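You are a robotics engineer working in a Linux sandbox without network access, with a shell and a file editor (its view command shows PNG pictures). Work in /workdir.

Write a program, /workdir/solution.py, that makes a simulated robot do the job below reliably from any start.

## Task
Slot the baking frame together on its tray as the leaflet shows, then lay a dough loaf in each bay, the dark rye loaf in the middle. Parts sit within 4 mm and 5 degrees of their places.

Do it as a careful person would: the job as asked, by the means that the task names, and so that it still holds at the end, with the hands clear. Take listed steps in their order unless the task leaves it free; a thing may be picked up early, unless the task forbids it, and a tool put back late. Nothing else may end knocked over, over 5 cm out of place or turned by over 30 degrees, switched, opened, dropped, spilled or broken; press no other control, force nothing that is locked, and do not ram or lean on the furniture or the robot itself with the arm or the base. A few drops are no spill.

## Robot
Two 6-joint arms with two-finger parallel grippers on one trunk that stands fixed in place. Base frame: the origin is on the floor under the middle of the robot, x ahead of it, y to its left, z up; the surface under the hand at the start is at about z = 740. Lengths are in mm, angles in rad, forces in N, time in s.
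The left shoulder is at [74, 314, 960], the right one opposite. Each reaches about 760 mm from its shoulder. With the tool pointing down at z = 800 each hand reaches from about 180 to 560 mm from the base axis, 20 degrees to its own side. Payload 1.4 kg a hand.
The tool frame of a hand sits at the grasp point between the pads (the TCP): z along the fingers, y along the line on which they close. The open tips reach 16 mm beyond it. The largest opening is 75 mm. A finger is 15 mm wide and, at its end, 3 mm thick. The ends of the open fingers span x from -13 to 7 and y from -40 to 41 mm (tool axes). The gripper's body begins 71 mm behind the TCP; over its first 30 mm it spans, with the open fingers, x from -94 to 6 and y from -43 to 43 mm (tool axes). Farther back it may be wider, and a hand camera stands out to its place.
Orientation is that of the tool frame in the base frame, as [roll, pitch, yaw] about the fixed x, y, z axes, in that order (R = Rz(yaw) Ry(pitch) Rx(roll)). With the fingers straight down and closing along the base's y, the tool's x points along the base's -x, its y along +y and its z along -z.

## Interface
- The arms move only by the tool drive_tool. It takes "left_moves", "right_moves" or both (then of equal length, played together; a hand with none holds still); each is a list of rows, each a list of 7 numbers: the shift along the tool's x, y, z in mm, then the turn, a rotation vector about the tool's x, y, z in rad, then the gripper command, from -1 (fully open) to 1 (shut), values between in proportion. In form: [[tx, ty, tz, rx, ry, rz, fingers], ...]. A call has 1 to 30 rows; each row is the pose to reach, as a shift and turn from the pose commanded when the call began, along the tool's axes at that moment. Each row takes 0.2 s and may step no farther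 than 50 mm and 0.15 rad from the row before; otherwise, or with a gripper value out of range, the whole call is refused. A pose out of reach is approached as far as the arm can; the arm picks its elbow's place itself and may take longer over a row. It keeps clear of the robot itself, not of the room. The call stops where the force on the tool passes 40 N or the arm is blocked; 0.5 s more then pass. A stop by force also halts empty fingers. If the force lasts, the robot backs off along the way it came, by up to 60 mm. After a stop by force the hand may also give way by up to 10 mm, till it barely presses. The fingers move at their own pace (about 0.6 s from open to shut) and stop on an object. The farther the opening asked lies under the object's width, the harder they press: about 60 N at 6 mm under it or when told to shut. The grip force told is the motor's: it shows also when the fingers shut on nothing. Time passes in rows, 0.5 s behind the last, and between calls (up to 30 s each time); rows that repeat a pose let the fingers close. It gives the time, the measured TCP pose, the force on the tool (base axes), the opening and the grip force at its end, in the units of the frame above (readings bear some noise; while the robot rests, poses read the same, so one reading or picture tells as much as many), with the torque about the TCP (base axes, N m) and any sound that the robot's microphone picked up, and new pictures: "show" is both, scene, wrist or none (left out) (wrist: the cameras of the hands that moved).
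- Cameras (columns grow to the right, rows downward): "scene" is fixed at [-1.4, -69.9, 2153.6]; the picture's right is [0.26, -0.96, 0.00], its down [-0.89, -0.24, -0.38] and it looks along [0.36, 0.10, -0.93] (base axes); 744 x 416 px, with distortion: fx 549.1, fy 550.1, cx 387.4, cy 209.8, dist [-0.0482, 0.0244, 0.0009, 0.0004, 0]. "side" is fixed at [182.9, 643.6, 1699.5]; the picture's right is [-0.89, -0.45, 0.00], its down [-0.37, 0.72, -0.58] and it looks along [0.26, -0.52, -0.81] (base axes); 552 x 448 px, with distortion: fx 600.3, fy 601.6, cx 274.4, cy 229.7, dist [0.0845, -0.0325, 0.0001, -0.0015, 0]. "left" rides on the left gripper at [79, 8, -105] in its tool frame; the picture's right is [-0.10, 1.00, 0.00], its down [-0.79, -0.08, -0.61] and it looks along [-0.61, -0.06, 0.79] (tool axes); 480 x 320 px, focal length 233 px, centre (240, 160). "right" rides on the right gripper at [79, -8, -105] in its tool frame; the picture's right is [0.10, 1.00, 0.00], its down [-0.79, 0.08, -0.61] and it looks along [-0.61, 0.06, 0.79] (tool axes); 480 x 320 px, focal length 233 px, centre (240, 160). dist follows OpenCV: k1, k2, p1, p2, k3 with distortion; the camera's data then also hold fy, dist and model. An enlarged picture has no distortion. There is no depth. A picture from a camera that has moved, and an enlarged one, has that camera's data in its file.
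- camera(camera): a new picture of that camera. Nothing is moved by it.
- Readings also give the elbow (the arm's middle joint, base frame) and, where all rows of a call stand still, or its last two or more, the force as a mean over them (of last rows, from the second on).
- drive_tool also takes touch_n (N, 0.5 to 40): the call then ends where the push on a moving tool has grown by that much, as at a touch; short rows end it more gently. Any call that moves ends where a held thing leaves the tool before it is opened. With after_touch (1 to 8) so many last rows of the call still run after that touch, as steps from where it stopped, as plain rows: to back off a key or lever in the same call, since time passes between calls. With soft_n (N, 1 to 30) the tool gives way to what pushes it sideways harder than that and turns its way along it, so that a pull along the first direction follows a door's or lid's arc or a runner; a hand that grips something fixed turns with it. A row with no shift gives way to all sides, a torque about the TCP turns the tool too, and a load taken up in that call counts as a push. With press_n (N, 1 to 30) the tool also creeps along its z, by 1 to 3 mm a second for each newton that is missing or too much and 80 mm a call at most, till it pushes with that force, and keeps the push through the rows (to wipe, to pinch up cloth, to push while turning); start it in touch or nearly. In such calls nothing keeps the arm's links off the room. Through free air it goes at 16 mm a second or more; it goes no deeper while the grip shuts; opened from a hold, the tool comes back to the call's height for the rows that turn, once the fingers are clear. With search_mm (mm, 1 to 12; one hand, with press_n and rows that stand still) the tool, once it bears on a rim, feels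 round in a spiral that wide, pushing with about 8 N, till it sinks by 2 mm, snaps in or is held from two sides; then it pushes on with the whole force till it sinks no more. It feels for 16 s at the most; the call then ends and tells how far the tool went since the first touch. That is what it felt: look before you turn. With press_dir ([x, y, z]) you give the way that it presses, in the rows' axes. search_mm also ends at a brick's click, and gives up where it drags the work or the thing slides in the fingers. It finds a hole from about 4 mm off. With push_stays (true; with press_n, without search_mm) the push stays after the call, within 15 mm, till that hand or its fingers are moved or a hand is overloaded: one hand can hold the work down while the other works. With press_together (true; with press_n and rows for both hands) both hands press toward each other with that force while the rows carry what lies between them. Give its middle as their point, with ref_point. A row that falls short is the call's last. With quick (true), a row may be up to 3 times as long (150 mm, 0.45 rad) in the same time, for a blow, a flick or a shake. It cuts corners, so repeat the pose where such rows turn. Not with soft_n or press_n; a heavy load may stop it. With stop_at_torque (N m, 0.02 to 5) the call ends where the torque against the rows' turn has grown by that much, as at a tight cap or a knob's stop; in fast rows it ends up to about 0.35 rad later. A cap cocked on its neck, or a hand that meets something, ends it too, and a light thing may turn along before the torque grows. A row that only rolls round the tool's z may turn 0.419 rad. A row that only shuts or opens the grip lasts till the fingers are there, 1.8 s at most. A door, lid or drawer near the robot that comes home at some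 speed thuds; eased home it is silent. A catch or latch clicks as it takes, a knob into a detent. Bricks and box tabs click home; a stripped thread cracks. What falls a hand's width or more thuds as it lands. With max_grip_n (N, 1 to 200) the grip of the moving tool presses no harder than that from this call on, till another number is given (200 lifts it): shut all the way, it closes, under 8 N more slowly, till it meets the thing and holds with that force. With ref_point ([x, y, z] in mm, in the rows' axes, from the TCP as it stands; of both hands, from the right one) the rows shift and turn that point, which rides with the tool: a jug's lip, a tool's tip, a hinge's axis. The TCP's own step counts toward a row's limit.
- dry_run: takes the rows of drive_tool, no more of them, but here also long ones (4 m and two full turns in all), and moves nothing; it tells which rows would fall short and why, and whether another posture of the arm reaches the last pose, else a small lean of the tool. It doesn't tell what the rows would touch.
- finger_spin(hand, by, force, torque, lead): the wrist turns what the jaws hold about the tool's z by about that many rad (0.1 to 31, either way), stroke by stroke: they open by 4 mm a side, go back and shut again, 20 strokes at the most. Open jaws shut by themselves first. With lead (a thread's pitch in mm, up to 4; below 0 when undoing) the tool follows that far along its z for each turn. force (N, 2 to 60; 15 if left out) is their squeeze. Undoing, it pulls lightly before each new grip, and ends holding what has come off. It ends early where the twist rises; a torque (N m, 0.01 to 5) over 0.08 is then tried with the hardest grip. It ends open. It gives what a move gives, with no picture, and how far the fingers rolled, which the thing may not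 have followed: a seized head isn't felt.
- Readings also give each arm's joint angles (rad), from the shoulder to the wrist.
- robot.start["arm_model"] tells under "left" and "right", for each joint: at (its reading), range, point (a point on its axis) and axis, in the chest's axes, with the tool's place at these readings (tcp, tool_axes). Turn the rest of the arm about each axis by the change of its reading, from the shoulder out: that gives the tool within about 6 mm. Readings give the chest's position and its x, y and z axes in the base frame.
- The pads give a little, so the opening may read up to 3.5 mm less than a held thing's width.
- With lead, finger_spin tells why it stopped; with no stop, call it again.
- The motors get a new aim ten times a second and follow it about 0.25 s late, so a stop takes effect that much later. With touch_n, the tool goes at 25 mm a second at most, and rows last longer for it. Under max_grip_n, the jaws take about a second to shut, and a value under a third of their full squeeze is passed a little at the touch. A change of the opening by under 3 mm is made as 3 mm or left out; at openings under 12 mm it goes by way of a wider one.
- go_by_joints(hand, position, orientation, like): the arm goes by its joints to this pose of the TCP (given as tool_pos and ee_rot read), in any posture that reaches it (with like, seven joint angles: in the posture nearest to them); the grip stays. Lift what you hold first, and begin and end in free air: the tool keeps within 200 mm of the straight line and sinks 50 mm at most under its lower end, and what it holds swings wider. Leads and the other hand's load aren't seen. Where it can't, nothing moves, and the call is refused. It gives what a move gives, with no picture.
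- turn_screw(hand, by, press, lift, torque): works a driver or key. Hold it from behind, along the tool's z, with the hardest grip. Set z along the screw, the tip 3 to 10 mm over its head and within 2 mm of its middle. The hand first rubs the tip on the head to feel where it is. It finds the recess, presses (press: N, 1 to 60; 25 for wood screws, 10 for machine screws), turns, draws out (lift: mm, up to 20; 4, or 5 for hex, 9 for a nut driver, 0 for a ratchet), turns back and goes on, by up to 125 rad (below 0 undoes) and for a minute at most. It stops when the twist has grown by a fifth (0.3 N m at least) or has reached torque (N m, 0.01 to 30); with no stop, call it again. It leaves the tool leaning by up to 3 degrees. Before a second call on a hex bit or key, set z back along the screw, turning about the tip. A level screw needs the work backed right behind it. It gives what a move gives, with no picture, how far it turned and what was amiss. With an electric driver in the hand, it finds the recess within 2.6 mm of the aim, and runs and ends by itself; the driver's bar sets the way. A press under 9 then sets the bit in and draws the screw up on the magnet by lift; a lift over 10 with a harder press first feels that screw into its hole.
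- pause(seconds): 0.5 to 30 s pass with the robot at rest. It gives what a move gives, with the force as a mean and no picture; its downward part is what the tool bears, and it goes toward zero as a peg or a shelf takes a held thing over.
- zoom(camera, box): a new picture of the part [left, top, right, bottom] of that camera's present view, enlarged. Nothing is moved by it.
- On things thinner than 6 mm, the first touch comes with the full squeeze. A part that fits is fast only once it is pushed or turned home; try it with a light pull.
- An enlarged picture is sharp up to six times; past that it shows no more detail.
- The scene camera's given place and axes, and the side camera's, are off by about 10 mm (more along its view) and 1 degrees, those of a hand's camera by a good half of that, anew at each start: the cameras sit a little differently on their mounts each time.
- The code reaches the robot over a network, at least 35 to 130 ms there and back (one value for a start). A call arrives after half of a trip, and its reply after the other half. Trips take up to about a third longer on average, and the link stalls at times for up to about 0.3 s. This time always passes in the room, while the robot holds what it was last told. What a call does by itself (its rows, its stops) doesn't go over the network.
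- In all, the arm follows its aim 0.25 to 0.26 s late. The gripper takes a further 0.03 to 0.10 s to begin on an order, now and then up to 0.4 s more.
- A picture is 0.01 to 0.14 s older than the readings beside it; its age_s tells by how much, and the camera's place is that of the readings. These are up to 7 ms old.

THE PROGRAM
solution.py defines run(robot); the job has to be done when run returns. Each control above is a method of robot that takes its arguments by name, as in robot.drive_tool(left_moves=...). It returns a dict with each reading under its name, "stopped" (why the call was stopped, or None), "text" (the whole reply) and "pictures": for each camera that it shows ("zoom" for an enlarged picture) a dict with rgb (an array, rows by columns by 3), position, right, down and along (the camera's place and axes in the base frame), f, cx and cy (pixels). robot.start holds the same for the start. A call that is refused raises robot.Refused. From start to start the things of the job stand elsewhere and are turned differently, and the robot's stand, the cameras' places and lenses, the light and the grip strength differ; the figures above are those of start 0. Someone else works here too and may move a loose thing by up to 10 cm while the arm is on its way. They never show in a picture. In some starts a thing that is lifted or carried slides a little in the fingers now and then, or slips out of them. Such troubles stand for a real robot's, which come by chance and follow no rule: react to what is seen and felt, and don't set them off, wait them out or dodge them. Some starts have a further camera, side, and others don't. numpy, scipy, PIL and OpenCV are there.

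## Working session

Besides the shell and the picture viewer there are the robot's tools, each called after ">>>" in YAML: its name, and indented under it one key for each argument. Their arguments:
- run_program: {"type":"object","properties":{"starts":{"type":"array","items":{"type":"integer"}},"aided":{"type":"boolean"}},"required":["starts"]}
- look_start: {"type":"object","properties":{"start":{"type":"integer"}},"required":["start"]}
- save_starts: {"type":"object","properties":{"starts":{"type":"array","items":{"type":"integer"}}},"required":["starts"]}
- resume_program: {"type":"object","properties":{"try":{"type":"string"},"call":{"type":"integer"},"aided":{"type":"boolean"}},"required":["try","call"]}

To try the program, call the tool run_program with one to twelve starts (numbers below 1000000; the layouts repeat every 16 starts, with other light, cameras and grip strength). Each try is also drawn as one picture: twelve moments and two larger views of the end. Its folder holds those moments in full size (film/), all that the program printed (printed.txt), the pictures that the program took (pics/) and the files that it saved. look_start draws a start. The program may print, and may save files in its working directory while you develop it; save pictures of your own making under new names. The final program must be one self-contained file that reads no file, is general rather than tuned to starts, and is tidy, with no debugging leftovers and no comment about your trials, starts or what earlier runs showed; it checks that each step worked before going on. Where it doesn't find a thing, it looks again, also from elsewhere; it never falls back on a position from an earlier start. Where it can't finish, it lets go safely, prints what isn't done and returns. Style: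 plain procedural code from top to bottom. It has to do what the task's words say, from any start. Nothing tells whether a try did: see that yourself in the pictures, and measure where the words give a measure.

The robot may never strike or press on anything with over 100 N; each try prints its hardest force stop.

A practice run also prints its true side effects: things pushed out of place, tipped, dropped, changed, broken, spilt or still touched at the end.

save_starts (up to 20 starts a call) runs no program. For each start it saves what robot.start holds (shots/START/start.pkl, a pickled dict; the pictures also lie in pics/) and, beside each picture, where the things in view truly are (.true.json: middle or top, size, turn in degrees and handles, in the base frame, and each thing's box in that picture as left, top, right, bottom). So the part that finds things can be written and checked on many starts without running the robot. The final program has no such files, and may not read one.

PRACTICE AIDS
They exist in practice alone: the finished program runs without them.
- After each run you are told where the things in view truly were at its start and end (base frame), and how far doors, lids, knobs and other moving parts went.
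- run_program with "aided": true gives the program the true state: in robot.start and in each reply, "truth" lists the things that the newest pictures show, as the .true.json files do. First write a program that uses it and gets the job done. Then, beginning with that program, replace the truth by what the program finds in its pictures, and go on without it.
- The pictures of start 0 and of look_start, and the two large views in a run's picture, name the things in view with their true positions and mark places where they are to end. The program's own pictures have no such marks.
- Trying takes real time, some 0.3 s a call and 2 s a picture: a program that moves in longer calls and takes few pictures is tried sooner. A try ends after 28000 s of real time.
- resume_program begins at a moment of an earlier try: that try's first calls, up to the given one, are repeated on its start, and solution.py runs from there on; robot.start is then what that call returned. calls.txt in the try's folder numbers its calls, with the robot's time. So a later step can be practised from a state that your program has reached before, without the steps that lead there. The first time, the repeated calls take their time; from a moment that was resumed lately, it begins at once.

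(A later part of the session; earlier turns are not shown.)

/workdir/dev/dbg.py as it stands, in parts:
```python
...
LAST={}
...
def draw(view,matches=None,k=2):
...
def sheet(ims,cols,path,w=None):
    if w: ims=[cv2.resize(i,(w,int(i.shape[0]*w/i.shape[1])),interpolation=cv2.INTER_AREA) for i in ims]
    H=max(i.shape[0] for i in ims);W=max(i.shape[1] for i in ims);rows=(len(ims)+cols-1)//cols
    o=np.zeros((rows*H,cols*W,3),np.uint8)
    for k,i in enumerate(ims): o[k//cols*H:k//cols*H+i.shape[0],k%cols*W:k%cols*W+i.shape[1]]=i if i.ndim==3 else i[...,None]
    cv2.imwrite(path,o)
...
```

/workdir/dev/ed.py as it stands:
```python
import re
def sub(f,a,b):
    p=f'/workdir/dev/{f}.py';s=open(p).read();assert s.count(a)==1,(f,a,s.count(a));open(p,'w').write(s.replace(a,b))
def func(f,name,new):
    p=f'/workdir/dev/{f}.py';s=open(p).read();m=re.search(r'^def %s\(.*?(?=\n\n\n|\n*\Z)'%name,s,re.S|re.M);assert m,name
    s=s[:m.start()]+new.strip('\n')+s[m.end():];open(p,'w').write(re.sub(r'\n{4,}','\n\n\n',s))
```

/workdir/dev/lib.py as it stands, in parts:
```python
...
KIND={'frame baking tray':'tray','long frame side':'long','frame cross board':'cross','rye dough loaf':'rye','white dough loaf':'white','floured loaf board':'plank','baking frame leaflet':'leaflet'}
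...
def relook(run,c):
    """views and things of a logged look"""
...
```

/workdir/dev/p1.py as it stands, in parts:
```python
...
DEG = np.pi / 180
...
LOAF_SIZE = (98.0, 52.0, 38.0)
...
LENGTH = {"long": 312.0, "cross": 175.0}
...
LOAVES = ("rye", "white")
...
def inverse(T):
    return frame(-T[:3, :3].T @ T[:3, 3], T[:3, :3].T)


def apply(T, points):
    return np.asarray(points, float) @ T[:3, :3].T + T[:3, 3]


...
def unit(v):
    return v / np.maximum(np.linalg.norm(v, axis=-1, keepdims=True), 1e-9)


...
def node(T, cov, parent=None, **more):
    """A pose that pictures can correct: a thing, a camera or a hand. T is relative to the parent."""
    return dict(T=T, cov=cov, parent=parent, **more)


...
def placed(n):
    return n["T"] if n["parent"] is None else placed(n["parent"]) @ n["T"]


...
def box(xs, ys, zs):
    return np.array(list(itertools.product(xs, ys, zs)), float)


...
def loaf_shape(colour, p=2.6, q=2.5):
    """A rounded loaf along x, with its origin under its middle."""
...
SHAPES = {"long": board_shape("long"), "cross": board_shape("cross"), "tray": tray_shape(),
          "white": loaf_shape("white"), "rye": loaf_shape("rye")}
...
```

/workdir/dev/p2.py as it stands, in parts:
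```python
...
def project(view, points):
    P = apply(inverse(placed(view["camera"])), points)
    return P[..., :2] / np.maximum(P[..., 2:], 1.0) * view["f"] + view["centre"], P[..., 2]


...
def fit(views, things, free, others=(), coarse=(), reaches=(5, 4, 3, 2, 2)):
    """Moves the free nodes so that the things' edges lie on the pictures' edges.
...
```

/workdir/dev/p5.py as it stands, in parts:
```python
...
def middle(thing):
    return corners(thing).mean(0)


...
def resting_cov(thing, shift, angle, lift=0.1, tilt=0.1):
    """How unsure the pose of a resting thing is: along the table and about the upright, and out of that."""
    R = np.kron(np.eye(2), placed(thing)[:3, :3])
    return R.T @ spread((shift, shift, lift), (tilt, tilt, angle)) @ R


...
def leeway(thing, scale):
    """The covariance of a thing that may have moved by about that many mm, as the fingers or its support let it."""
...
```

View /workdir/v/a.png

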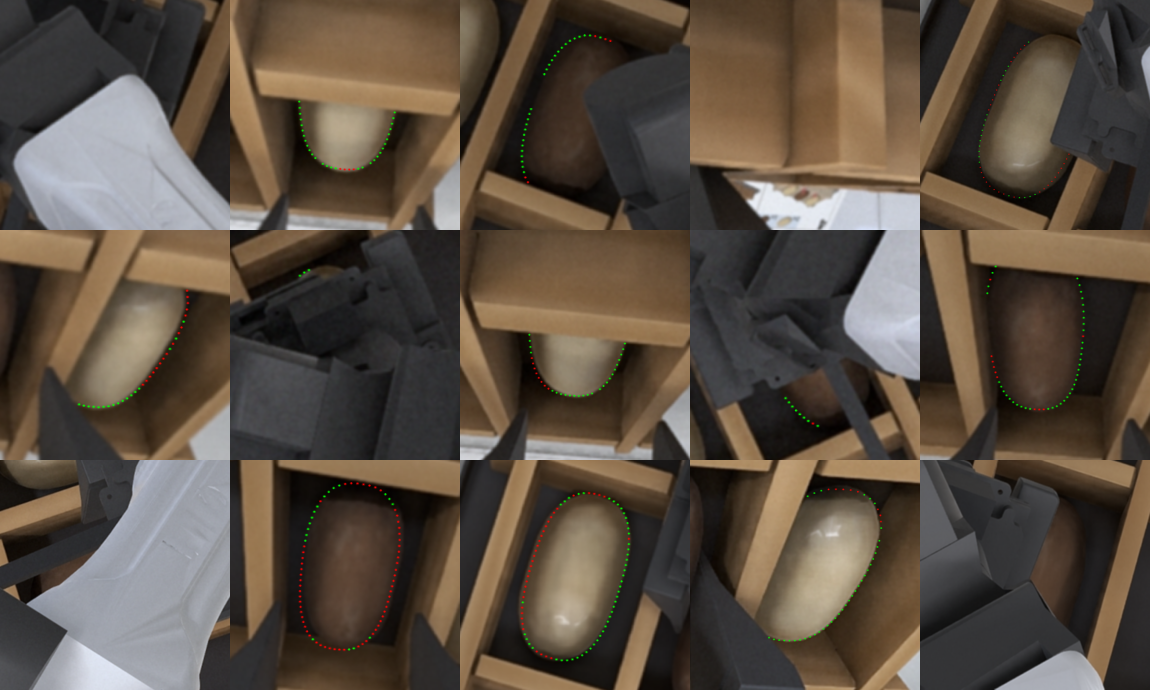

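```bash
cd /workdir && cat > dev/b6.py <<'E'
exec(open('/workdir/dev/lib.py').read())
S=pickle.load(open('/tmp/loafset.pkl','rb'));R=[]
a=list(map(float,sys.argv[1:]));LOAF_SIZE=a[:3];SH={k:loaf_shape(k,*a[3:5]) for k in LOAVES}
for run,c,kind,T,views,others,tr,truth in S:
    b=[u['centre'] for u in truth if KIND.get(u['name']) in LENGTH]
    views=[dict(v,image=v['image'].astype(np.float32)) for v in views]
    t=node(T,None,kind=kind,shape=SH[kind]);t['cov']=resting_cov(t,3,5,.02,.02);oth=[node(o,None,shape=SHAPES[k]) for k,o in others]
    fit(views,[t],[t],oth,reaches=(5,4,4))
    P=np.vstack([s['points'][cl>.2] for s,tg,cl in LAST['m']]+[np.zeros((1,3))])
    if min((P[:,0]>40).sum(),(P[:,0]<-40).sum(),(P[:,1]>18).sum(),(P[:,1]<-18).sum())<6: continue
    for s,tg,cl in LAST['m']:
        v=s['view'];eye=apply(inverse(t['T']),v['camera']['T'][:3,3]);d=project(v,apply(t['T'],s['points']))[1]
        for p,m,k in zip(s['points'],s['miss']*d/v['f'],cl): R.append((kind=='rye',T[2,3]==744,v['f']<300,p[0]*np.sign(eye[0]),abs(p[1]),p[2],m,k))
R=np.array(R);print(a)
for bay in(0,1):
  for z0,z1 in((0,15),(15,23),(23,29),(29,40)):
    r=R[(R[:,1]==bay)&(R[:,5]>z0)&(R[:,5]<z1)&(R[:,7]>.2)];o=''
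    for a,b in ((0,15),(15,30),(30,38),(38,44),(44,50)):
        g=r[(abs(r[:,3])>=a)&(abs(r[:,3])<b)];o+=' %4.1f'%np.median(g[:,6]) if len(g)>15 else '     '
    print(bay,z0,o,end=' | ')
  print()
E
python dev/b6.py 97.5 51.5 37.5 2.6 2.35 & python dev/b6.py 96.5 51.5 36.5 2.6 2.35; wait
```

```text
[97.5, 51.5, 37.5, 2.6, 2.35]
0 0   1.2  1.4  1.1  1.0  1.4 | 0 15  -0.3  0.2  0.1 -0.4  0.2 | 0 23  -0.1 -0.0 -0.5 -0.4 -0.1 | 0 29  -0.7 -0.6 -0.2  0.1      | 
1 0             0.8  0.3 -0.1 | 1 15   0.5  0.7  0.5 -0.2 -0.2 | 1 23  -0.2 -0.4 -0.5 -0.6 -0.0 | 1 29  -0.4 -0.1  0.0  0.4      | 
[96.5, 51.5, 36.5, 2.6, 2.35]
0 0   1.4  1.6  1.3  1.2  1.8 | 0 15  -0.1  0.2  0.2 -0.2  0.5 | 0 23  -0.1 -0.0 -0.1  0.3  0.5 | 0 29  -0.4 -0.3  0.7           | 
1 0             1.0  0.5 -0.1 | 1 15   0.4  0.9  0.7  0.0  0.1 | 1 23  -0.1 -0.1 -0.1  0.4  0.5 | 1 29   0.0  0.5  1.7  2.1      | 
```

```bash
cd /workdir && python - <<'E'
exec(open('/workdir/dev/ed.py').read())
func('p1','loaf_shape','''
def loaf_shape(colour, p=2.6, q=2.35, belly=16.0):
    """A rounded loaf along x, with its origin under its middle; it is widest at the height of its belly."""
    around, up = np.meshgrid(np.arange(48) * np.pi / 24, np.linspace(-1.4, 1.4, 21))
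    rays = np.stack([np.cos(around) * np.cos(up), np.sin(around) * np.cos(up), np.sin(up)], -1).reshape(-1, 3)
    x, y, z = abs(rays.T)
    x, y, z = rays.T / ((x ** p + y ** p) ** (q / p) + z ** q) ** (1 / q)
    length, width, height = LOAF_SIZE
    hull = np.stack([x * length / 2, y * width / 2, belly + z * np.where(z > 0, height - belly, belly)], 1)
    core = box((-34, 34), (-17, 17), (7, 29))
    return dict(hull=hull, blocks=core[None], colour=colour, size=np.array(LOAF_SIZE), trust=0.35, rough=1.3)
''')
E
sed -i 's/\*a\[3:5\]/*a[3:6]/' dev/b6.py; python dev/b6.py 97.5 52 38 2.55 2.35 16 & python dev/b6.py 98 52 38 2.5 2.4 15; wait
```

```text
[97.5, 52.0, 38.0, 2.55, 2.35, 16.0]
0 0   0.4  0.6  0.4  0.5  0.9 | 0 15  -0.1  0.3  0.3 -0.1 -0.0 | 0 23  -0.1 -0.1 -0.2  0.3  0.1 | 0 29  -0.9 -0.6  0.0           | 
1 0   1.3  1.2  0.5 -0.1 -0.1 | 1 15   0.3  0.7  0.6  0.0 -0.0 | 1 23  -0.4 -0.1 -0.1  0.2  0.4 | 1 29  -0.4  0.1  0.9  0.9      | 
[98.0, 52.0, 38.0, 2.5, 2.4, 15.0]
0 0   0.3  0.7  0.5  0.4  0.6 | 0 15  -0.0  0.3  0.4  0.0 -0.1 | 0 23  -0.2  0.0 -0.3  0.2 -0.0 | 0 29  -0.9 -0.6  0.0           | 
1 0   1.1  1.1  0.6 -0.1 -0.2 | 1 15   0.3  0.8  0.4  0.1 -0.1 | 1 23  -0.2  0.0  0.1  0.2  0.3 | 1 29  -0.4  0.1  0.9  0.9      | 
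```

```bash
cd /workdir; python - <<'E'
exec(open('/workdir/dev/ed.py').read())
sub('p1','p=2.6, q=2.35, belly=16.0','p=2.55, q=2.35, belly=15.0')
E
cat > dev/b9.py <<'E'
exec(open('/workdir/dev/lib.py').read())
import functools
callpics=functools.lru_cache(None)(callpics)
S=[]
for run in sys.argv[1:]:
    M,L=pickle.load(open(run+'/log.pkl','rb'))
    for l in L:
        held=[i for i,(k,T,h) in enumerate(l['things']) if k in LOAVES and h]
        if not held or not l['truth'] or len(l['cams'])<2: continue
        views,things=relook(run,l['c']);t=things[held[0]]
        d=[]
        for o in things:
            u=[middle(o)-u['centre'] for u in l['truth'] if KIND.get(u['name'])==o['kind'] and np.linalg.norm(middle(o)-u['centre'])<42]
            if u and o['kind'] in LENGTH: d.append(u[0]*(1,1,0))
        if len(d)<4: continue
        d=np.median(d,0);tr=[u for u in l['truth'] if KIND.get(u['name'])==t['kind'] and np.linalg.norm(middle(t)-d-u['centre'])<25]
        for v in views: v['image']=v['image'].astype(np.float16)
        w=[m['w'] for m in M if m['c']<l['c']][-1]
        S.append((run,l['c'],t['kind'],t['T'],views,[(o['kind'],o['T']) for o in things if o is not t],tr[0]['centre']+d if tr else np.full(3,np.nan),l['tool'],w))
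print(len(S));pickle.dump(S,open('/tmp/heldset.pkl','wb'))
E
python dev/b9.py runs/012_start{0,2,11,28}; cat > dev/b10.py <<'E'
exec(open('/workdir/dev/lib.py').read())
S=pickle.load(open('/tmp/heldset.pkl','rb'));np.set_printoptions(precision=1);ims=[]
for run,c,kind,T,views,others,true,tool,w in S:
    views=[dict(v,image=v['image'].astype(np.float32)) for v in views];oth=[node(o,None,shape=SHAPES[k]) for k,o in others]
    sq=(1.02,(w+1)/52,1.02);sh=SHAPES[kind];sh=dict(sh,hull=sh['hull']*sq,blocks=sh['blocks']*sq)
    ahead=unit(-tool[:3,0]*(1,1,0));o=''
    for vs in (views,[views[0],views[-1]],views[-1:]):
        t=node(inverse(tool)@T,None,node(tool,None),kind=kind,shape=sh);t['cov']=leeway(t,3);fit(vs,[t],[t],oth,coarse=[t]);e=middle(t)-true
        o+=' | %4.1f %4.1f p%3.0f %3d/%3d'%(e@ahead,e[2],placed(t)[2,0]/DEG*np.sign(placed(t)[:3,0]@ahead),t['found'],t['shown'])
    print(run[9:],c,kind[0],'t%2.0f'%(np.arcsin(tool[:3,2]@ahead)/DEG),'w%.0f'%w,o)
    v=views[-1];p=project(v,middle(t))[0].astype(int)*2;ims.append(draw(v)[max(0,p[1]-190):p[1]+150,p[0]-140:p[0]+140])
sheet(ims[::3],6,'v/a.png',200)
E
python dev/b10.py
```

```text
45
start0 353 w t30 w45  |  1.9 -3.3 p -0  65/ 73 |  1.5 -2.5 p  1  42/ 45 |  1.5 -2.5 p  1  42/ 45
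start0 363 w t32 w45  |  1.1 -2.3 p  1  62/ 72 |  0.1 -1.9 p  0  36/ 44 |  0.1 -1.9 p  0  36/ 44
start0 369 w t32 w45  |  2.1 -1.7 p  2  22/ 31 |  2.9 -1.6 p  1  13/ 17 |  2.9 -1.6 p  1  13/ 17
start0 378 w t33 w45  |  1.4 -1.2 p  2  25/ 39 |  2.0 -1.0 p  2  12/ 17 |  2.0 -1.0 p  2  12/ 17
start0 431 r t18 w45  | -0.2 -1.6 p -3  72/ 75 |  0.2 -2.0 p -3  45/ 46 |  0.2 -2.0 p -3  45/ 46
start0 440 r t20 w45  | -0.5 -1.1 p -1  73/ 77 |  0.1 -1.5 p -1  47/ 48 |  0.1 -1.5 p -1  47/ 48
start0 448 r t21 w45  |  0.4 -2.1 p  1  40/ 48 |  1.3 -2.0 p -0  24/ 30 |  1.3 -2.0 p -0  24/ 30
start0 506 w t40 w44  | -0.0 -4.9 p -2  56/ 68 | -3.7 -5.1 p -5  35/ 39 | -3.7 -5.1 p -5  35/ 39
start0 513 w t44 w44  | -0.3 -4.5 p  1  51/ 67 |  0.9 -5.4 p  1  30/ 40 |  0.9 -5.4 p  1  30/ 40
start0 520 w t45 w44  |  0.8 -7.2 p -1  13/ 25 | -1.3 -8.8 p  1   3/  8 | -1.3 -8.8 p  1   3/  8
start0 530 w t42 w44  | -8.0 10.2 p  3  24/ 38 | -5.2 12.0 p  4  11/ 20 | -5.3 11.9 p  4  10/ 20
start0 540 w t33 w44  | -10.9 13.3 p  4  19/ 44 | -8.8  0.9 p  1   7/ 16 | -8.8  0.9 p  1   7/ 16
start2 377 w t31 w46  | -2.7 -4.0 p -4  63/ 81 | -5.5 -5.8 p-10  37/ 43 | -5.5 -5.8 p-10  37/ 43
start2 388 w t35 w46  | -1.6 -2.4 p  1  68/ 84 | -2.2 -2.3 p  1  39/ 49 | -2.2 -2.3 p  1  39/ 49
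start2 396 w t36 w46  | -1.7 -1.7 p  1  68/ 83 | -2.5 -1.6 p  0  38/ 48 | -2.5 -1.6 p  0  38/ 48
start2 407 w t35 w46  | -3.6 -1.0 p  3  33/ 45 | -8.6 -6.4 p -4  18/ 22 | -8.6 -6.4 p -4  18/ 22
start2 416 w t35 w46  | -3.2 -1.7 p  3  28/ 44 | -7.8 -6.3 p -4  17/ 22 | -7.8 -6.3 p -4  17/ 22
start2 441 r t15 w45  |  0.2 -2.1 p -1  93/ 97 |  0.5 -2.0 p -1  59/ 59 |  0.5 -2.0 p -1  52/ 52
start2 452 r t16 w45  | -0.0 -2.0 p  0  97/101 | -0.2 -1.7 p  0  62/ 63 | -0.2 -1.7 p  0  55/ 56
start2 462 r t17 w45  |  0.2 -1.9 p  1  94/ 98 | -0.2 -1.4 p  1  60/ 60 | -0.2 -1.4 p  0  54/ 54
start2 472 r t17 w45  |  0.5 -2.2 p  1  91/ 97 |  0.2 -1.8 p  1  58/ 58 | -0.0 -1.7 p  1  51/ 52
start2 483 r t17 w45  | -0.3 -1.2 p  1  53/ 58 | -0.6 -1.2 p  2  42/ 42 | -0.6 -1.1 p  2  34/ 36
start2 493 r t17 w45  | -0.8 -1.0 p  1  56/ 60 | -1.0 -1.0 p  1  44/ 47 | -0.9 -1.0 p  1  38/ 40
start2 503 r t17 w45  | -0.7 -0.8 p  2  51/ 56 | -1.1 -0.7 p  2  37/ 41 | -1.0 -0.7 p  2  34/ 35
start11 253 w t-0 w45  |  0.5 -0.8 p -2  73/ 91 |  0.6 -1.2 p -2  48/ 52 |  0.6 -1.2 p -2  48/ 52
start11 257 w t 3 w45  |  0.6  0.8 p  3  85/ 93 |  1.0  0.3 p  3  49/ 49 |  1.0  0.3 p  3  49/ 49
start11 262 w t 2 w45  |  1.2  0.6 p  1  58/ 60 |  1.2  0.8 p  1  43/ 43 |  1.2  0.8 p  1  43/ 43
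start11 294 r t-14 w42  |  2.0 -1.0 p 23 103/133 |  3.8 -4.9 p 17  65/ 83 |  2.9 -3.6 p 17  43/ 55
start11 305 r t-30 w42  | -0.4 -4.9 p  3 121/144 |  0.2 -8.3 p -1  84/107 | -1.7 -2.3 p  1  58/ 58
start11 315 r t-29 w42  |  0.4 -4.0 p  5 126/146 |  1.0 -6.9 p  0  88/105 |  0.4 -3.0 p  2  56/ 57
start11 325 r t-30 w42  |  1.0 -4.1 p 10 125/138 |  2.0 -8.2 p  1  90/105 |  1.9 -7.1 p  2  40/ 54
start11 347 r t-1 w46  |  1.3 -1.9 p -1  92/ 94 |  1.3 -2.2 p -1  49/ 51 |  1.3 -2.2 p -1  49/ 51
start11 352 r t 0 w46  |  0.9 -2.0 p  0  91/ 92 |  0.8 -2.0 p  1  49/ 51 |  0.8 -2.0 p  1  49/ 51
start11 359 r t-0 w46  | -0.7 -1.5 p  1  55/ 60 |  0.3 -2.0 p  1  42/ 44 |  0.3 -2.0 p  1  42/ 44
start11 364 r t 0 w46  |  0.3 -2.1 p  0  60/ 64 |  0.8 -2.3 p  0  43/ 45 |  0.8 -2.3 p  0  43/ 45
start11 405 w t 1 w46  |  1.9 -3.8 p -1  86/ 99 |  1.1 -1.5 p -2  50/ 51 |  1.1 -1.5 p -2  50/ 51
start11 410 w t 2 w46  |  1.8 -3.8 p  1  88/100 |  1.3 -1.6 p  1  46/ 51 |  1.3 -1.6 p  1  46/ 51
start11 416 w t 2 w46  |  0.8 -1.2 p  1  57/ 60 |  0.7 -1.9 p  2  41/ 42 |  0.7 -1.9 p  2  41/ 42
start28 419 w t15 w45  |  0.4 -3.5 p  0  79/ 83 |  0.1 -2.9 p  0  49/ 49 |  0.1 -2.9 p  0  49/ 49
start28 425 w t14 w45  |  0.4 -2.6 p  1  74/ 85 | -0.0 -1.8 p  0  49/ 50 | -0.0 -1.8 p  0  49/ 50
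start28 429 w t14 w45  | -0.3 -2.2 p  1  39/ 44 | -0.4 -2.1 p  1  33/ 33 | -0.4 -2.1 p  1  33/ 33
start28 458 r t 1 w45  | -3.3 -2.5 p  2  81/ 92 | -3.6 -1.5 p  1  64/ 66 | -3.5 -1.7 p  1  56/ 57
start28 465 r t-0 w45  | -0.1 -0.5 p -0  76/ 87 | -0.1 -0.3 p -0  65/ 66 | -0.0 -0.4 p -0  56/ 57
start28 471 r t-1 w45  | -1.1 -0.8 p  1  57/ 61 | -1.3 -0.7 p  1  56/ 57 | -1.5 -0.6 p  1  47/ 49
start28 478 r t-0 w45  | -2.4 -1.1 p  2  57/ 64 | -1.4 -0.9 p  1  55/ 59 | -1.8 -1.0 p  2  45/ 51
```

View /workdir/v/a.png

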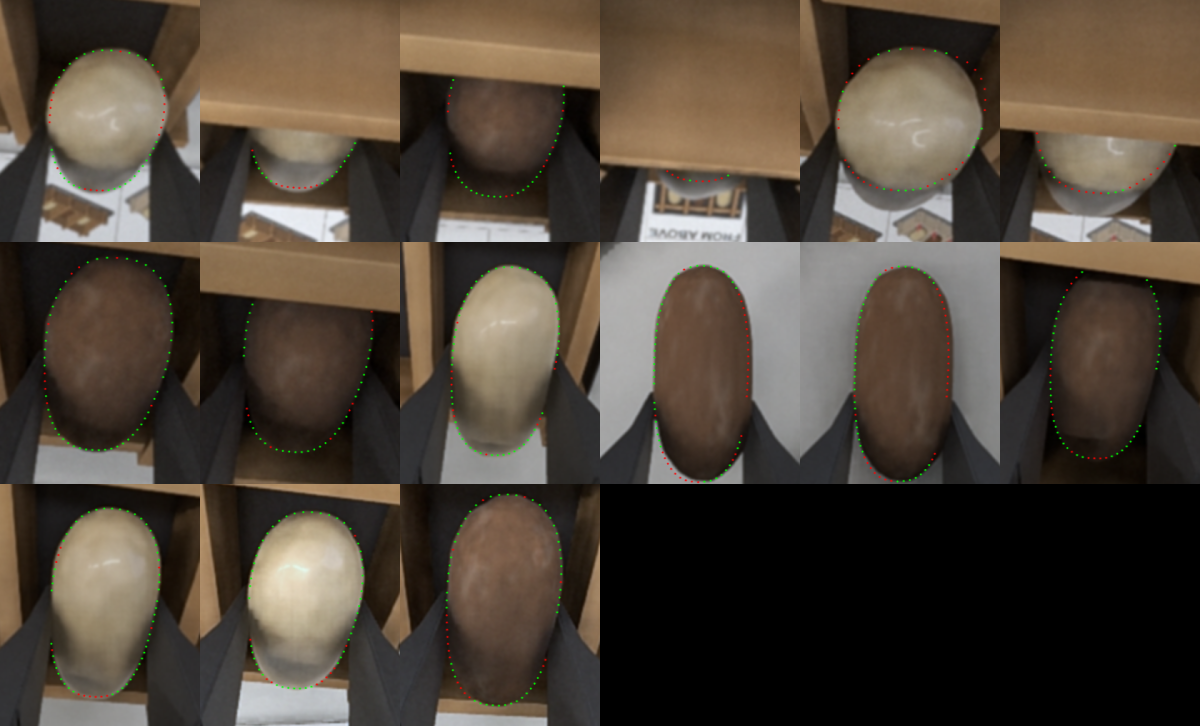

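```bash
cd /workdir && wc dev/p*.py && cat dev/p1.py dev/p2.py
```

```text
  207  1344  8962 dev/p1.py
  242  1550 12334 dev/p2.py
  149   975  7521 dev/p3.py
  179  1041  8400 dev/p4.py
  332  1971 15567 dev/p5.py
  125   917  6788 dev/p6.py
  385  2133 17529 dev/p7.py
 1619  9931 77101 total
"""Slots the baking frame together on its tray and lays a loaf in each bay.

Edge models of the tray, the boards, the loaves and the fingers are fitted to the pictures. That tells
where the things are, where each hand truly is, and how a part lies in the fingers. Units: mm and rad.
"""
import itertools

import cv2
import numpy as np
from scipy.spatial.transform import Rotation

SIDE = {"left": 1, "right": -1}
DEG = np.pi / 180
UP = np.array([0.0, 0.0, 1.0])
TABLE = 740.0
WORK_MIDDLE = np.array([440.0, 0.0, TABLE])
TRAY_SIZE = (334.0, 197.0, 16.0)
TRAY_FLOOR = 4.0
LOAF_SIZE = (98.0, 52.0, 38.0)
PLANK_HEIGHT = 12.0
THICK, HEIGHT = 12.0, 55.0
LENGTH = {"long": 312.0, "cross": 175.0}
SLOTS = {"long": (-132.0, -44.0, 44.0, 132.0), "cross": (-63.5, 63.5)}
SLOT_WIDTH, SLOT_DEPTH, LEAD_WIDTH, LEAD_DEPTH = 13.0, 28.0, 2.5, 5.0
LOAVES = ("rye", "white")
OPEN = 75.0


# ---------------------------------------------------------------- frames

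def turn(vector):
    return cv2.Rodrigues(np.asarray(vector, float))[0]


def turn_vector(R):
    return Rotation.from_matrix(R).as_rotvec()


def frame(place=(0, 0, 0), R=np.eye(3)):
    T = np.eye(4)
    T[:3, :3], T[:3, 3] = R, place
    return T


def upright(x, y, z, yaw):
    return frame((x, y, z), turn(UP * yaw))


def inverse(T):
    return frame(-T[:3, :3].T @ T[:3, 3], T[:3, :3].T)


def apply(T, points):
    return np.asarray(points, float) @ T[:3, :3].T + T[:3, 3]


def nudge(T, step):
    """T after a shift and a turn along its own axes."""
    return T @ frame(step[:3], turn(step[3:]))


def step_between(A, B):
    D = inverse(A) @ B
    return np.r_[D[:3, 3], turn_vector(D[:3, :3])]


def yaw_of(T):
    return np.arctan2(T[1, 0], T[0, 0])


def unit(v):
    return v / np.maximum(np.linalg.norm(v, axis=-1, keepdims=True), 1e-9)


def spread(shift, angle):
    """Covariance of a pose from its deviations in mm and degrees, one for all axes or one each."""
    return np.diag(np.r_[np.ones(3) * shift, np.ones(3) * angle * DEG] ** 2)


def node(T, cov, parent=None, **more):
    """A pose that pictures can correct: a thing, a camera or a hand. T is relative to the parent."""
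    return dict(T=T, cov=cov, parent=parent, **more)


def lineage(n):
    return [] if n is None else [n] + lineage(n["parent"])


def placed(n):
    return n["T"] if n["parent"] is None else placed(n["parent"]) @ n["T"]


# ---------------------------------------------------------------- shapes

def box(xs, ys, zs):
    return np.array(list(itertools.product(xs, ys, zs)), float)


def faces_of(blocks):
    """The six outward planes (normal, offset) of each eight-cornered block."""
    blocks = np.asarray(blocks, float).reshape(-1, 8, 3)
    quads = blocks[:, [[0, 1, 3, 2], [4, 5, 7, 6], [0, 1, 5, 4], [2, 3, 7, 6], [0, 2, 6, 4], [1, 3, 7, 5]]]
    normals = unit(np.cross(quads[:, :, 2] - quads[:, :, 0], quads[:, :, 3] - quads[:, :, 1]))
    normals *= np.sign(np.sum(normals * (quads.mean(2) - blocks.mean(1)[:, None]), 2))[..., None]
    return normals, np.einsum("bfk,bck->bfc", normals, blocks).max(2)


def edge_samples(edges, spacing=3.0):
    """Rows of (point, direction, the normals of both faces) along the edges (start, end, normal, normal)."""
    rows = []
    for a, b, first, second in np.array(edges, float):
        count = max(1, round(np.linalg.norm(b - a) / spacing) - 1)
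        rows += [(a + (b - a) * (k + 1) / (count + 1), unit(b - a), first, second) for k in range(count)]
    return np.array(rows)


def board_shape(kind):
    """A standing board along x, with its origin under its middle; a cross board has its slots below."""
    half, w, t = LENGTH[kind] / 2, SLOT_WIDTH / 2, THICK / 2
    outline = [(half, 0), (-half, 0), (-half, HEIGHT)]
    for x in SLOTS[kind]:
        flank = [(w + LEAD_WIDTH, HEIGHT), (w, HEIGHT - LEAD_DEPTH), (w, HEIGHT - SLOT_DEPTH)]
        outline += [(x - a, z) for a, z in flank] + [(x + a, z) for a, z in flank[::-1]]
    outline = np.array([(x, 0, z) for x, z in outline + [(half, HEIGHT)]], float)
    cuts = [-half] + [x + s * w for x in SLOTS[kind] for s in (-1, 1)] + [half]
    blocks = np.array([box((-half, half), (-t, t), (0, HEIGHT - SLOT_DEPTH))]
                      + [box(xs, (-t, t), (HEIGHT - SLOT_DEPTH, HEIGHT)) for xs in zip(cuts[::2], cuts[1::2])])
    if kind == "cross":
        outline, blocks = outline[::-1] * (1, 1, -1) + UP * HEIGHT, blocks * (1, 1, -1) + UP * HEIGHT
    side = np.array([0.0, 1.0, 0.0])
    following = np.roll(outline, -1, 0)
    normals = unit(np.cross(following - outline, side))
    edges = []
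    for a, b, normal, before in zip(outline, following, normals, np.roll(normals, 1, 0)):
        edges += [(a + s * t * side, b + s * t * side, normal, s * side) for s in (-1, 1)]
        if before @ (b - a) < 0:
            edges.append((a - t * side, a + t * side, normal, before))
    return dict(edges=edge_samples(edges), blocks=blocks, colour="wood", size=np.array([2 * half, THICK, HEIGHT]))


def tray_shape():
    a, b, h = TRAY_SIZE[0] / 2, TRAY_SIZE[1] / 2, TRAY_SIZE[2]
    arc = np.linspace(0, np.pi / 2, 4)
    hull = [(sx * (a - 8 + r * np.cos(t)), sy * (b - 8 + r * np.sin(t)), z) for sx in (-1, 1) for sy in (-1, 1)
            for t in arc for r, z in ((0.5, 0), (4.2, 1), (7, 3.8), (8, 7.5), (8, h - 1.5), (7, h))]
    blocks = [box((3 - a, a - 3), (3 - b, b - 3), (2, TRAY_FLOOR - 1))]
    for s in (-1, 1):
        blocks += [box((s * (a - 4), s * (a - 2)), (4 - b, b - 4), (3, h)),
                   box((4 - a, a - 4), (s * (b - 4), s * (b - 2)), (3, h))]
    return dict(hull=np.array(hull), blocks=np.array(blocks), colour="dark", size=np.array(TRAY_SIZE), trust=0.4, rough=0.7)


def loaf_shape(colour, p=2.55, q=2.35, belly=15.0):
    """A rounded loaf along x, with its origin under its middle; it is widest at the height of its belly."""
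    around, up = np.meshgrid(np.arange(48) * np.pi / 24, np.linspace(-1.4, 1.4, 21))
    rays = np.stack([np.cos(around) * np.cos(up), np.sin(around) * np.cos(up), np.sin(up)], -1).reshape(-1, 3)
    x, y, z = abs(rays.T)
    x, y, z = rays.T / ((x ** p + y ** p) ** (q / p) + z ** q) ** (1 / q)
    length, width, height = LOAF_SIZE
    hull = np.stack([x * length / 2, y * width / 2, belly + z * np.where(z > 0, height - belly, belly)], 1)
    core = box((-34, 34), (-17, 17), (7, 29))
    return dict(hull=hull, blocks=core[None], colour=colour, size=np.array(LOAF_SIZE), trust=0.35, rough=1.3)


def outline_samples(line, eye, spacing=3.0):
    """Edge samples along a line that shows as an outline from the eye, with the thing on its left."""
    travel = np.r_[0, np.cumsum(np.linalg.norm(np.cross(np.diff(line, axis=0), unit(eye - line[1:])), axis=1))]
    stops = np.arange(spacing / 2, travel[-1] - 1, spacing)
    points, before, after = (np.stack([np.interp(stops + d, travel, c) for c in line.T], 1) for d in (0, -1, 1))
    sight = unit(eye - points)
    outward = unit(np.cross(after - before, sight))
    return np.stack([points, np.cross(sight, outward), unit(outward + sight), unit(outward - sight)], 1)


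def hull_outline(hull, eye):
    back = unit(eye - np.clip(eye, hull.min(0), hull.max(0)) + 1e-6)
    right = np.linalg.svd(back[None])[2][1]
    flat = (hull - eye) @ np.array([right, np.cross(back, right)]).T / np.maximum((eye - hull) @ back, 1)[:, None]
    rim = cv2.convexHull((1000 * flat).astype(np.float32), returnPoints=False)[:, 0]
    return outline_samples(hull[np.r_[rim, rim[0]]], eye)


def finger_shape(side, camera_side):
    """The finger on one side of the tool's y, in the tool's axes from its pad. The camera's side carries a rack."""
    line = [(-43, 0.2, -36.1), (-8.3, 0.1, 15), (4.6, 0, 15.7), (5.7, 2.5, 15.4), (5.7, 7.4, -11.7), (6, 13.7, -27.3),
            (6.2, 23, -50)]
    if side == camera_side:
        line += [(3.8, 24.6, -57.3), (3.6, 24.9, -68.8), (-7.8, 25.4, -68.5)]
    else:
        line += [(7.1, 24.7, -61.8), (-13.9, 24.3, -62.1)]
    edges = outline_samples((np.array(line) * (1, side, 1))[::-side], np.array([79.0, -30.0 * side, -105.0]), 2.0)
    return dict(edges=edges, blocks=np.zeros((0, 8, 3)), colour="dark")


def gripper_blocks(width):
    """Nine blocks that enclose the fingers and the palm, and one for the motor, in the tool's axes."""
    sections = [(16, -8, 2.5), (-12, -27, 7.5), (-27, -37, 14), (-50, -55, 23), (-71, -92, 26)]
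    fingers = [[(6 if front else back, side * (width / 2 + thick * outer), z)
                for front in (0, 1) for outer in (0, 1) for z, back, thick in pair]
               for side in (-1, 1) for pair in zip(sections, sections[1:])]
    return np.array(fingers + [box((-94, 7), (-48, 48), (-101, -63)), box((-80, -8), (-36, 36), (-200, -101))])


SHAPES = {"long": board_shape("long"), "cross": board_shape("cross"), "tray": tray_shape(),
          "white": loaf_shape("white"), "rye": loaf_shape("rye")}
HAND_CAMERA = box((62, 98), (-24, 24), (-124, -88))
BEAM = box((-80, 160), (-420, 420), (-127, -67))


# ---------------------------------------------------------------- pictures

def colour_cast(pictures):
    """Gains that make the pale table top grey in these pictures of one camera."""
    table = box(np.arange(250, 720, 8), np.arange(-480, 480, 8), (TABLE,))
    samples = []
    for picture in pictures:
        view = make_view(picture, node(camera_pose(picture), None, gains=np.ones(3)))
        pixels, depth = project(view, table)
        samples.append(read_pixels(view["image"], pixels)[in_picture(view, pixels) & (depth > 25)] + 1)
    samples = np.vstack(samples + [np.full((1, 3), 250.0)])
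    samples = samples[samples.max(1) < 254]
    samples = samples[samples.min(1) >= np.percentile(samples.min(1), 65)]
    return np.median(samples.mean(1, keepdims=True) / samples, 0)


def camera_pose(picture):
    axes = np.array([picture["right"], picture["down"], picture["along"]]).T
    return frame(picture["position"], Rotation.from_matrix(axes).as_matrix())


def make_view(picture, camera, screens=()):
    """A picture with the node of its camera, and the robot's own blocks that may hide things in it."""
    image = cv2.GaussianBlur(picture["rgb"].astype(np.float32), (0, 0), 0.7) * camera["gains"].astype(np.float32)
    return dict(image=image, camera=camera, f=picture["f"], screens=list(screens),
                centre=np.array([picture["cx"], picture["cy"]]) - 0.5)


def project(view, points):
    P = apply(inverse(placed(view["camera"])), points)
    return P[..., :2] / np.maximum(P[..., 2:], 1.0) * view["f"] + view["centre"], P[..., 2]


def in_picture(view, pixels, margin=4):
    size = np.array(view["image"].shape[1::-1])
    return np.all((pixels >= margin) & (pixels <= size - 1 - margin), -1)


def read_pixels(image, pixels):
    grid = np.ascontiguousarray(pixels.reshape(pixels.shape[0], -1, 2), np.float32)
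    values = cv2.remap(image, grid, None, cv2.INTER_LINEAR, borderMode=cv2.BORDER_REPLICATE)
    return values.reshape(pixels.shape[:-1] + image.shape[2:])


def ramp(x, zero, one):
    return np.clip((x - zero) / (one - zero), 0, 1)


def warmth(rgb):
    return np.log((rgb[..., 0] + 12) / (rgb[..., 2] + 12))


def yellowness(rgb):
    return np.log((rgb[..., 1] + 12) ** 2 / ((rgb[..., 0] + 12) * (rgb[..., 2] + 12)))


def brightness(rgb):
    return np.log(rgb[..., 0] + rgb[..., 1] + rgb[..., 2] + 30)


def likeness(colour, rgb):
    """Grows by about one from the surroundings to a thing of that colour."""
    if colour == "dark":
        return -brightness(rgb) - 0.5 * ramp(warmth(rgb), 0.15, 0.5)
    if colour == "white":
        pale = ramp(warmth(rgb), 0.05, 0.17) * ramp(warmth(rgb), 0.54, 0.38)
        return pale * (0.55 + 0.55 * ramp(yellowness(rgb), 0.02, 0.08)) + 0.5 * np.minimum(brightness(rgb) - 5.7, 0)
    if colour == "rye":
        return ramp(warmth(rgb), 0.15, 0.42) * ramp(yellowness(rgb), 0.1, 0.04) * 1.3 * np.log(270 / (rgb[..., 0] + 12))
    return ramp(warmth(rgb), 0.15, 0.5)


def hidden(points, eye, blocks):
    """Which points have one of the blocks between them and the eye."""
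    result = np.zeros(len(points), bool)
    rays = eye - points
    for block, normals, offsets in zip(blocks, *faces_of(blocks)):
        middle = block.mean(0)
        near = np.linalg.norm(np.cross(unit(rays), eye - middle), axis=1) < np.linalg.norm(block - middle, axis=1).max()
        which = np.flatnonzero(near & ~result)
        rate = rays[which] @ normals.T + 1e-9
        cut = (offsets - points[which] @ normals.T) / rate
        result[which] = np.where(rate < 0, cut, 0).max(1, initial=0) < np.where(rate > 0, cut, 1).min(1, initial=1)
    return result


def blocks_of(things):
    return [b for thing in things for b in apply(placed(thing), thing["shape"]["blocks"])]


def visible_edges(view, thing, blocks):
    """Edge samples of a thing in a view: points on it, their outward image normals, and which are outline."""
    T, eye = placed(thing), placed(view["camera"])[:3, 3]
    local_eye = apply(inverse(T), eye)
    shape = thing["shape"]
    points, along, first, second = (shape["edges"] if "edges" in shape else hull_outline(shape["hull"], local_eye)).swapaxes(0, 1)
    sight = unit(local_eye - points)
    facing = np.stack([np.sum(first * sight, 1), np.sum(second * sight, 1)])
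    outline = facing.min(0) < 0.03
    pixels, depth = project(view, apply(T, points))
    keep = (facing.max(0) > 0) & (depth > 25) & in_picture(view, pixels)
    if shape["colour"] != "wood":
        keep &= facing.min(0) <= 0
    else:
        keep &= (facing.min(0) <= 0) | (facing.min(0) > 0.12)
    keep[keep] = ~hidden(apply(T, (points + 0.4 * (first + second) + 1.5 * sight)[keep]), eye, blocks)
    tangent = project(view, apply(T, points + along))[0] - pixels
    normals = unit(tangent[:, ::-1] * (1, -1))
    outward = project(view, apply(T, points + 0.5 * (first + second)))[0] - pixels
    normals *= np.where(np.sum(normals * outward, 1) < 0, -1, 1)[:, None]
    weight = np.minimum(1, np.linalg.norm(tangent, axis=1) / 2)
    worth = weight * (3 - 2 * abs(along[:, 0]) if shape["colour"] == "wood" else 1)
    slack = np.clip(shape.get("rough", 0) * view["f"] / np.linalg.norm(local_eye), 1, 3)
    return dict(view=view, thing=thing, points=points[keep], normals=normals[keep], outline=outline[keep],
                weight=weight[keep] * shape.get("trust", 1), worth=worth[keep], slack=slack)


def sightings(views, things, others):
    """The edges of the things in each of the views; the others only hide them."""
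    blocks = blocks_of(things + others)
    found = [visible_edges(v, t, np.array(blocks + v["screens"]).reshape(-1, 8, 3)) for v in views for t in things]
    return [s for s in found if len(s["points"]) >= 3]


def pixel_rates(seen, free):
    """Pixels of the edge samples, and how they move with a nudge of each free node."""
    view = seen["view"]
    X = apply(placed(seen["thing"]), seen["points"])
    pixels, depth = project(view, X)
    axes = placed(view["camera"])[:3, :3].T
    rate = (view["f"] * axes[:2] - (pixels - view["centre"])[..., None] * axes[2]) / np.maximum(depth, 1)[:, None, None]
    J = np.zeros((len(X), 2, 6 * len(free)))
    for k, n in enumerate(free):
        sign = any(n is m for m in lineage(seen["thing"])) - any(n is m for m in lineage(view["camera"]))
        if sign:
            T = placed(n)
            J[..., 6 * k:6 * k + 3] = sign * rate @ T[:3, :3]
            J[..., 6 * k + 3:6 * k + 6] = sign * np.cross((X - T[:3, 3])[:, None], rate) @ T[:3, :3]
    return pixels, J


def match_edges(seen, pixels, reach):
    """For each sample, how far along its normal the picture's edge lies, and how clear that edge is."""
    normals, colour = seen["normals"], seen["thing"]["shape"]["colour"]
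    steps = np.arange(-reach - 3, reach + 3.1, 0.5)
    line = pixels[:, None] + normals[:, None] * steps[:, None]
    tangent = (normals[:, ::-1] * (1, -1))[:, None]
    profile = sum(read_pixels(seen["view"]["image"], line + k * tangent) for k in (-1.5, 0, 1.5)) / 3
    slope = np.linalg.norm(profile[:, 6:-4] - profile[:, 4:-6], axis=2) / (profile[:, 5:-5].mean((1, 2))[:, None] + 40)
    like = likeness(colour, profile)
    inside, outside = like[:, 1:-11], like[:, 11:-1]
    gate = ramp(inside - outside, 0.1, 0.4) * seen["outline"][:, None]
    if colour in LOAVES:
        warm = warmth(profile)
        slope = np.hypot(0.7 * slope, 1.7 * (warm[:, 6:-4] - warm[:, 4:-6]))
        gate = np.maximum(gate, ramp(warm[:, 1:-11] - warm[:, 11:-1], 0.05, 0.15) * ramp(warm[:, 11:-1], 0.4, 0.25))
    if colour != "dark":
        gate = np.maximum(gate, 0.4 * ramp(np.where(seen["outline"][:, None], inside, np.minimum(inside, outside)), 0.5, 0.8))
    before, here, after = slope[:, :-2], slope[:, 1:-1], slope[:, 2:]
    clear = gate * ramp(here, 0.025, 0.09) * ((here >= before) & (here > after))
    best = np.argmax(clear * np.sqrt(here) * np.exp(-0.7 * (steps[6:-6] / reach) ** 2), 1)
    before, here, after, clear = (a[np.arange(len(best)), best] for a in (before, here, after, clear))
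    return steps[6:-6][best] + 0.25 * np.clip((after - before) / np.maximum(2 * here - before - after, 1e-6), -1, 1), clear


def joint_cov(free):
    cov = np.zeros((6 * len(free), 6 * len(free)))
    for k, n in enumerate(free):
        cov[6 * k:6 * k + 6, 6 * k:6 * k + 6] = n["cov"]
    return cov


def coarse_fit(views, things, others, free, offset):
    """Searches the free nodes' uncertainty for the poses whose outlines best part the colours."""
    rng = np.random.default_rng(0)
    root = np.linalg.cholesky(joint_cov(free))
    terms = []
    for seen in sightings(views, things, others):
        pixels, J = pixel_rates(seen, free)
        pick = np.flatnonzero(seen["outline"])
        pick = pick[::1 + len(pick) // 60]
        if len(pick) and J.any():
            like = likeness(seen["thing"]["shape"]["colour"], seen["view"]["image"]).astype(np.float32)
            weight = seen["worth"][pick] * np.sqrt(seen["outline"].sum() / len(pick))
            terms.append((like, pixels[pick], seen["normals"][pick], J[pick] @ root, weight))
    centre = -np.linalg.solve(root, offset)
    best = np.stack([centre, 0 * centre])
    for count, width, gap in ((3000, 1.3, 6), (1200, 0.5, 5), (900, 0.25, 3.5), (700, 0.12, 2.5), (500, 0.05, 2)):
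        trials = np.vstack([best, best[rng.integers(len(best), size=count)] + width * rng.normal(size=(count, len(root)))])
        score = -0.5 * np.sum((trials - centre) ** 2, 1)
        for like, pixels, normals, J, weight in terms:
            moved = pixels + (trials @ J.reshape(-1, len(root)).T).reshape(len(trials), -1, 2)
            drop = read_pixels(like, moved - gap * normals) - read_pixels(like, moved + gap * normals)
            score += np.clip(drop, -0.3, 0.8) @ weight
        best = trials[np.argsort(-score)[:count // 60]]
    return root @ best[0]


def fit(views, things, free, others=(), coarse=(), reaches=(5, 4, 3, 2, 2)):
    """Moves the free nodes so that the things' edges lie on the pictures' edges.

    Things and views get "shown" and "found": how much outline should be seen, and how much of it was.
    A thing's "matched" is the share that was found in its best view.
    Returns the covariance of the free nodes.
    """
    others, priors = list(others), [n["T"] for n in free]
    for _ in range(2 if coarse else 0):
        offset = np.concatenate([step_between(T, n["T"]) for c in coarse for T, n in zip(priors, free) if n is c])
        for n, step in zip(coarse, coarse_fit(views, things, others, coarse, offset).reshape(-1, 6)):
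            n["T"] = nudge(n["T"], step)
    prior_info = np.linalg.inv(joint_cov(free))
    info = prior_info
    for reach in reaches:
        matches = []
        for seen in sightings(views, things, others):
            pixels = pixel_rates(seen, [])[0]
            shift, clear = match_edges(seen, pixels, round(reach * seen["slack"]))
            matches.append((seen, pixels + seen["normals"] * shift[:, None], clear))
        for _ in range(3):
            info = prior_info.copy()
            pull = -prior_info @ np.array([step_between(T, n["T"]) for T, n in zip(priors, free)]).ravel()
            for seen, target, clear in matches:
                pixels, J = pixel_rates(seen, free)
                seen["miss"] = np.sum((target - pixels) * seen["normals"], 1)
                rows = np.einsum("nk,nkd->nd", seen["normals"], J)
                weight = seen["weight"] * clear ** 2 / (1 + (seen["miss"] / (0.35 * reach * seen["slack"])) ** 2) ** 1.5
                info += rows.T @ (rows * weight[:, None])
                pull += rows.T @ (weight * seen["miss"])
            for n, step in zip(free, np.linalg.solve(info, pull).reshape(-1, 6)):
                n["T"] = nudge(n["T"], step)
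    for item in things + views:
        item.update(shown=0.0, found=0.0, matched=0.0)
    for seen, _, clear in matches:
        thing, weight = seen["thing"], seen["worth"] * seen["outline"]
        found = weight @ ((clear > 0.2) & (abs(seen["miss"]) < 1.5 * seen["slack"]))
        thing["matched"] = max(thing["matched"], found / (weight.sum() + 5))
        for item in (thing, seen["view"]):
            item.update(shown=item["shown"] + weight.sum(), found=item["found"] + found)
    DEBUG(views, matches)  #DEV
    return np.linalg.inv(info)
```

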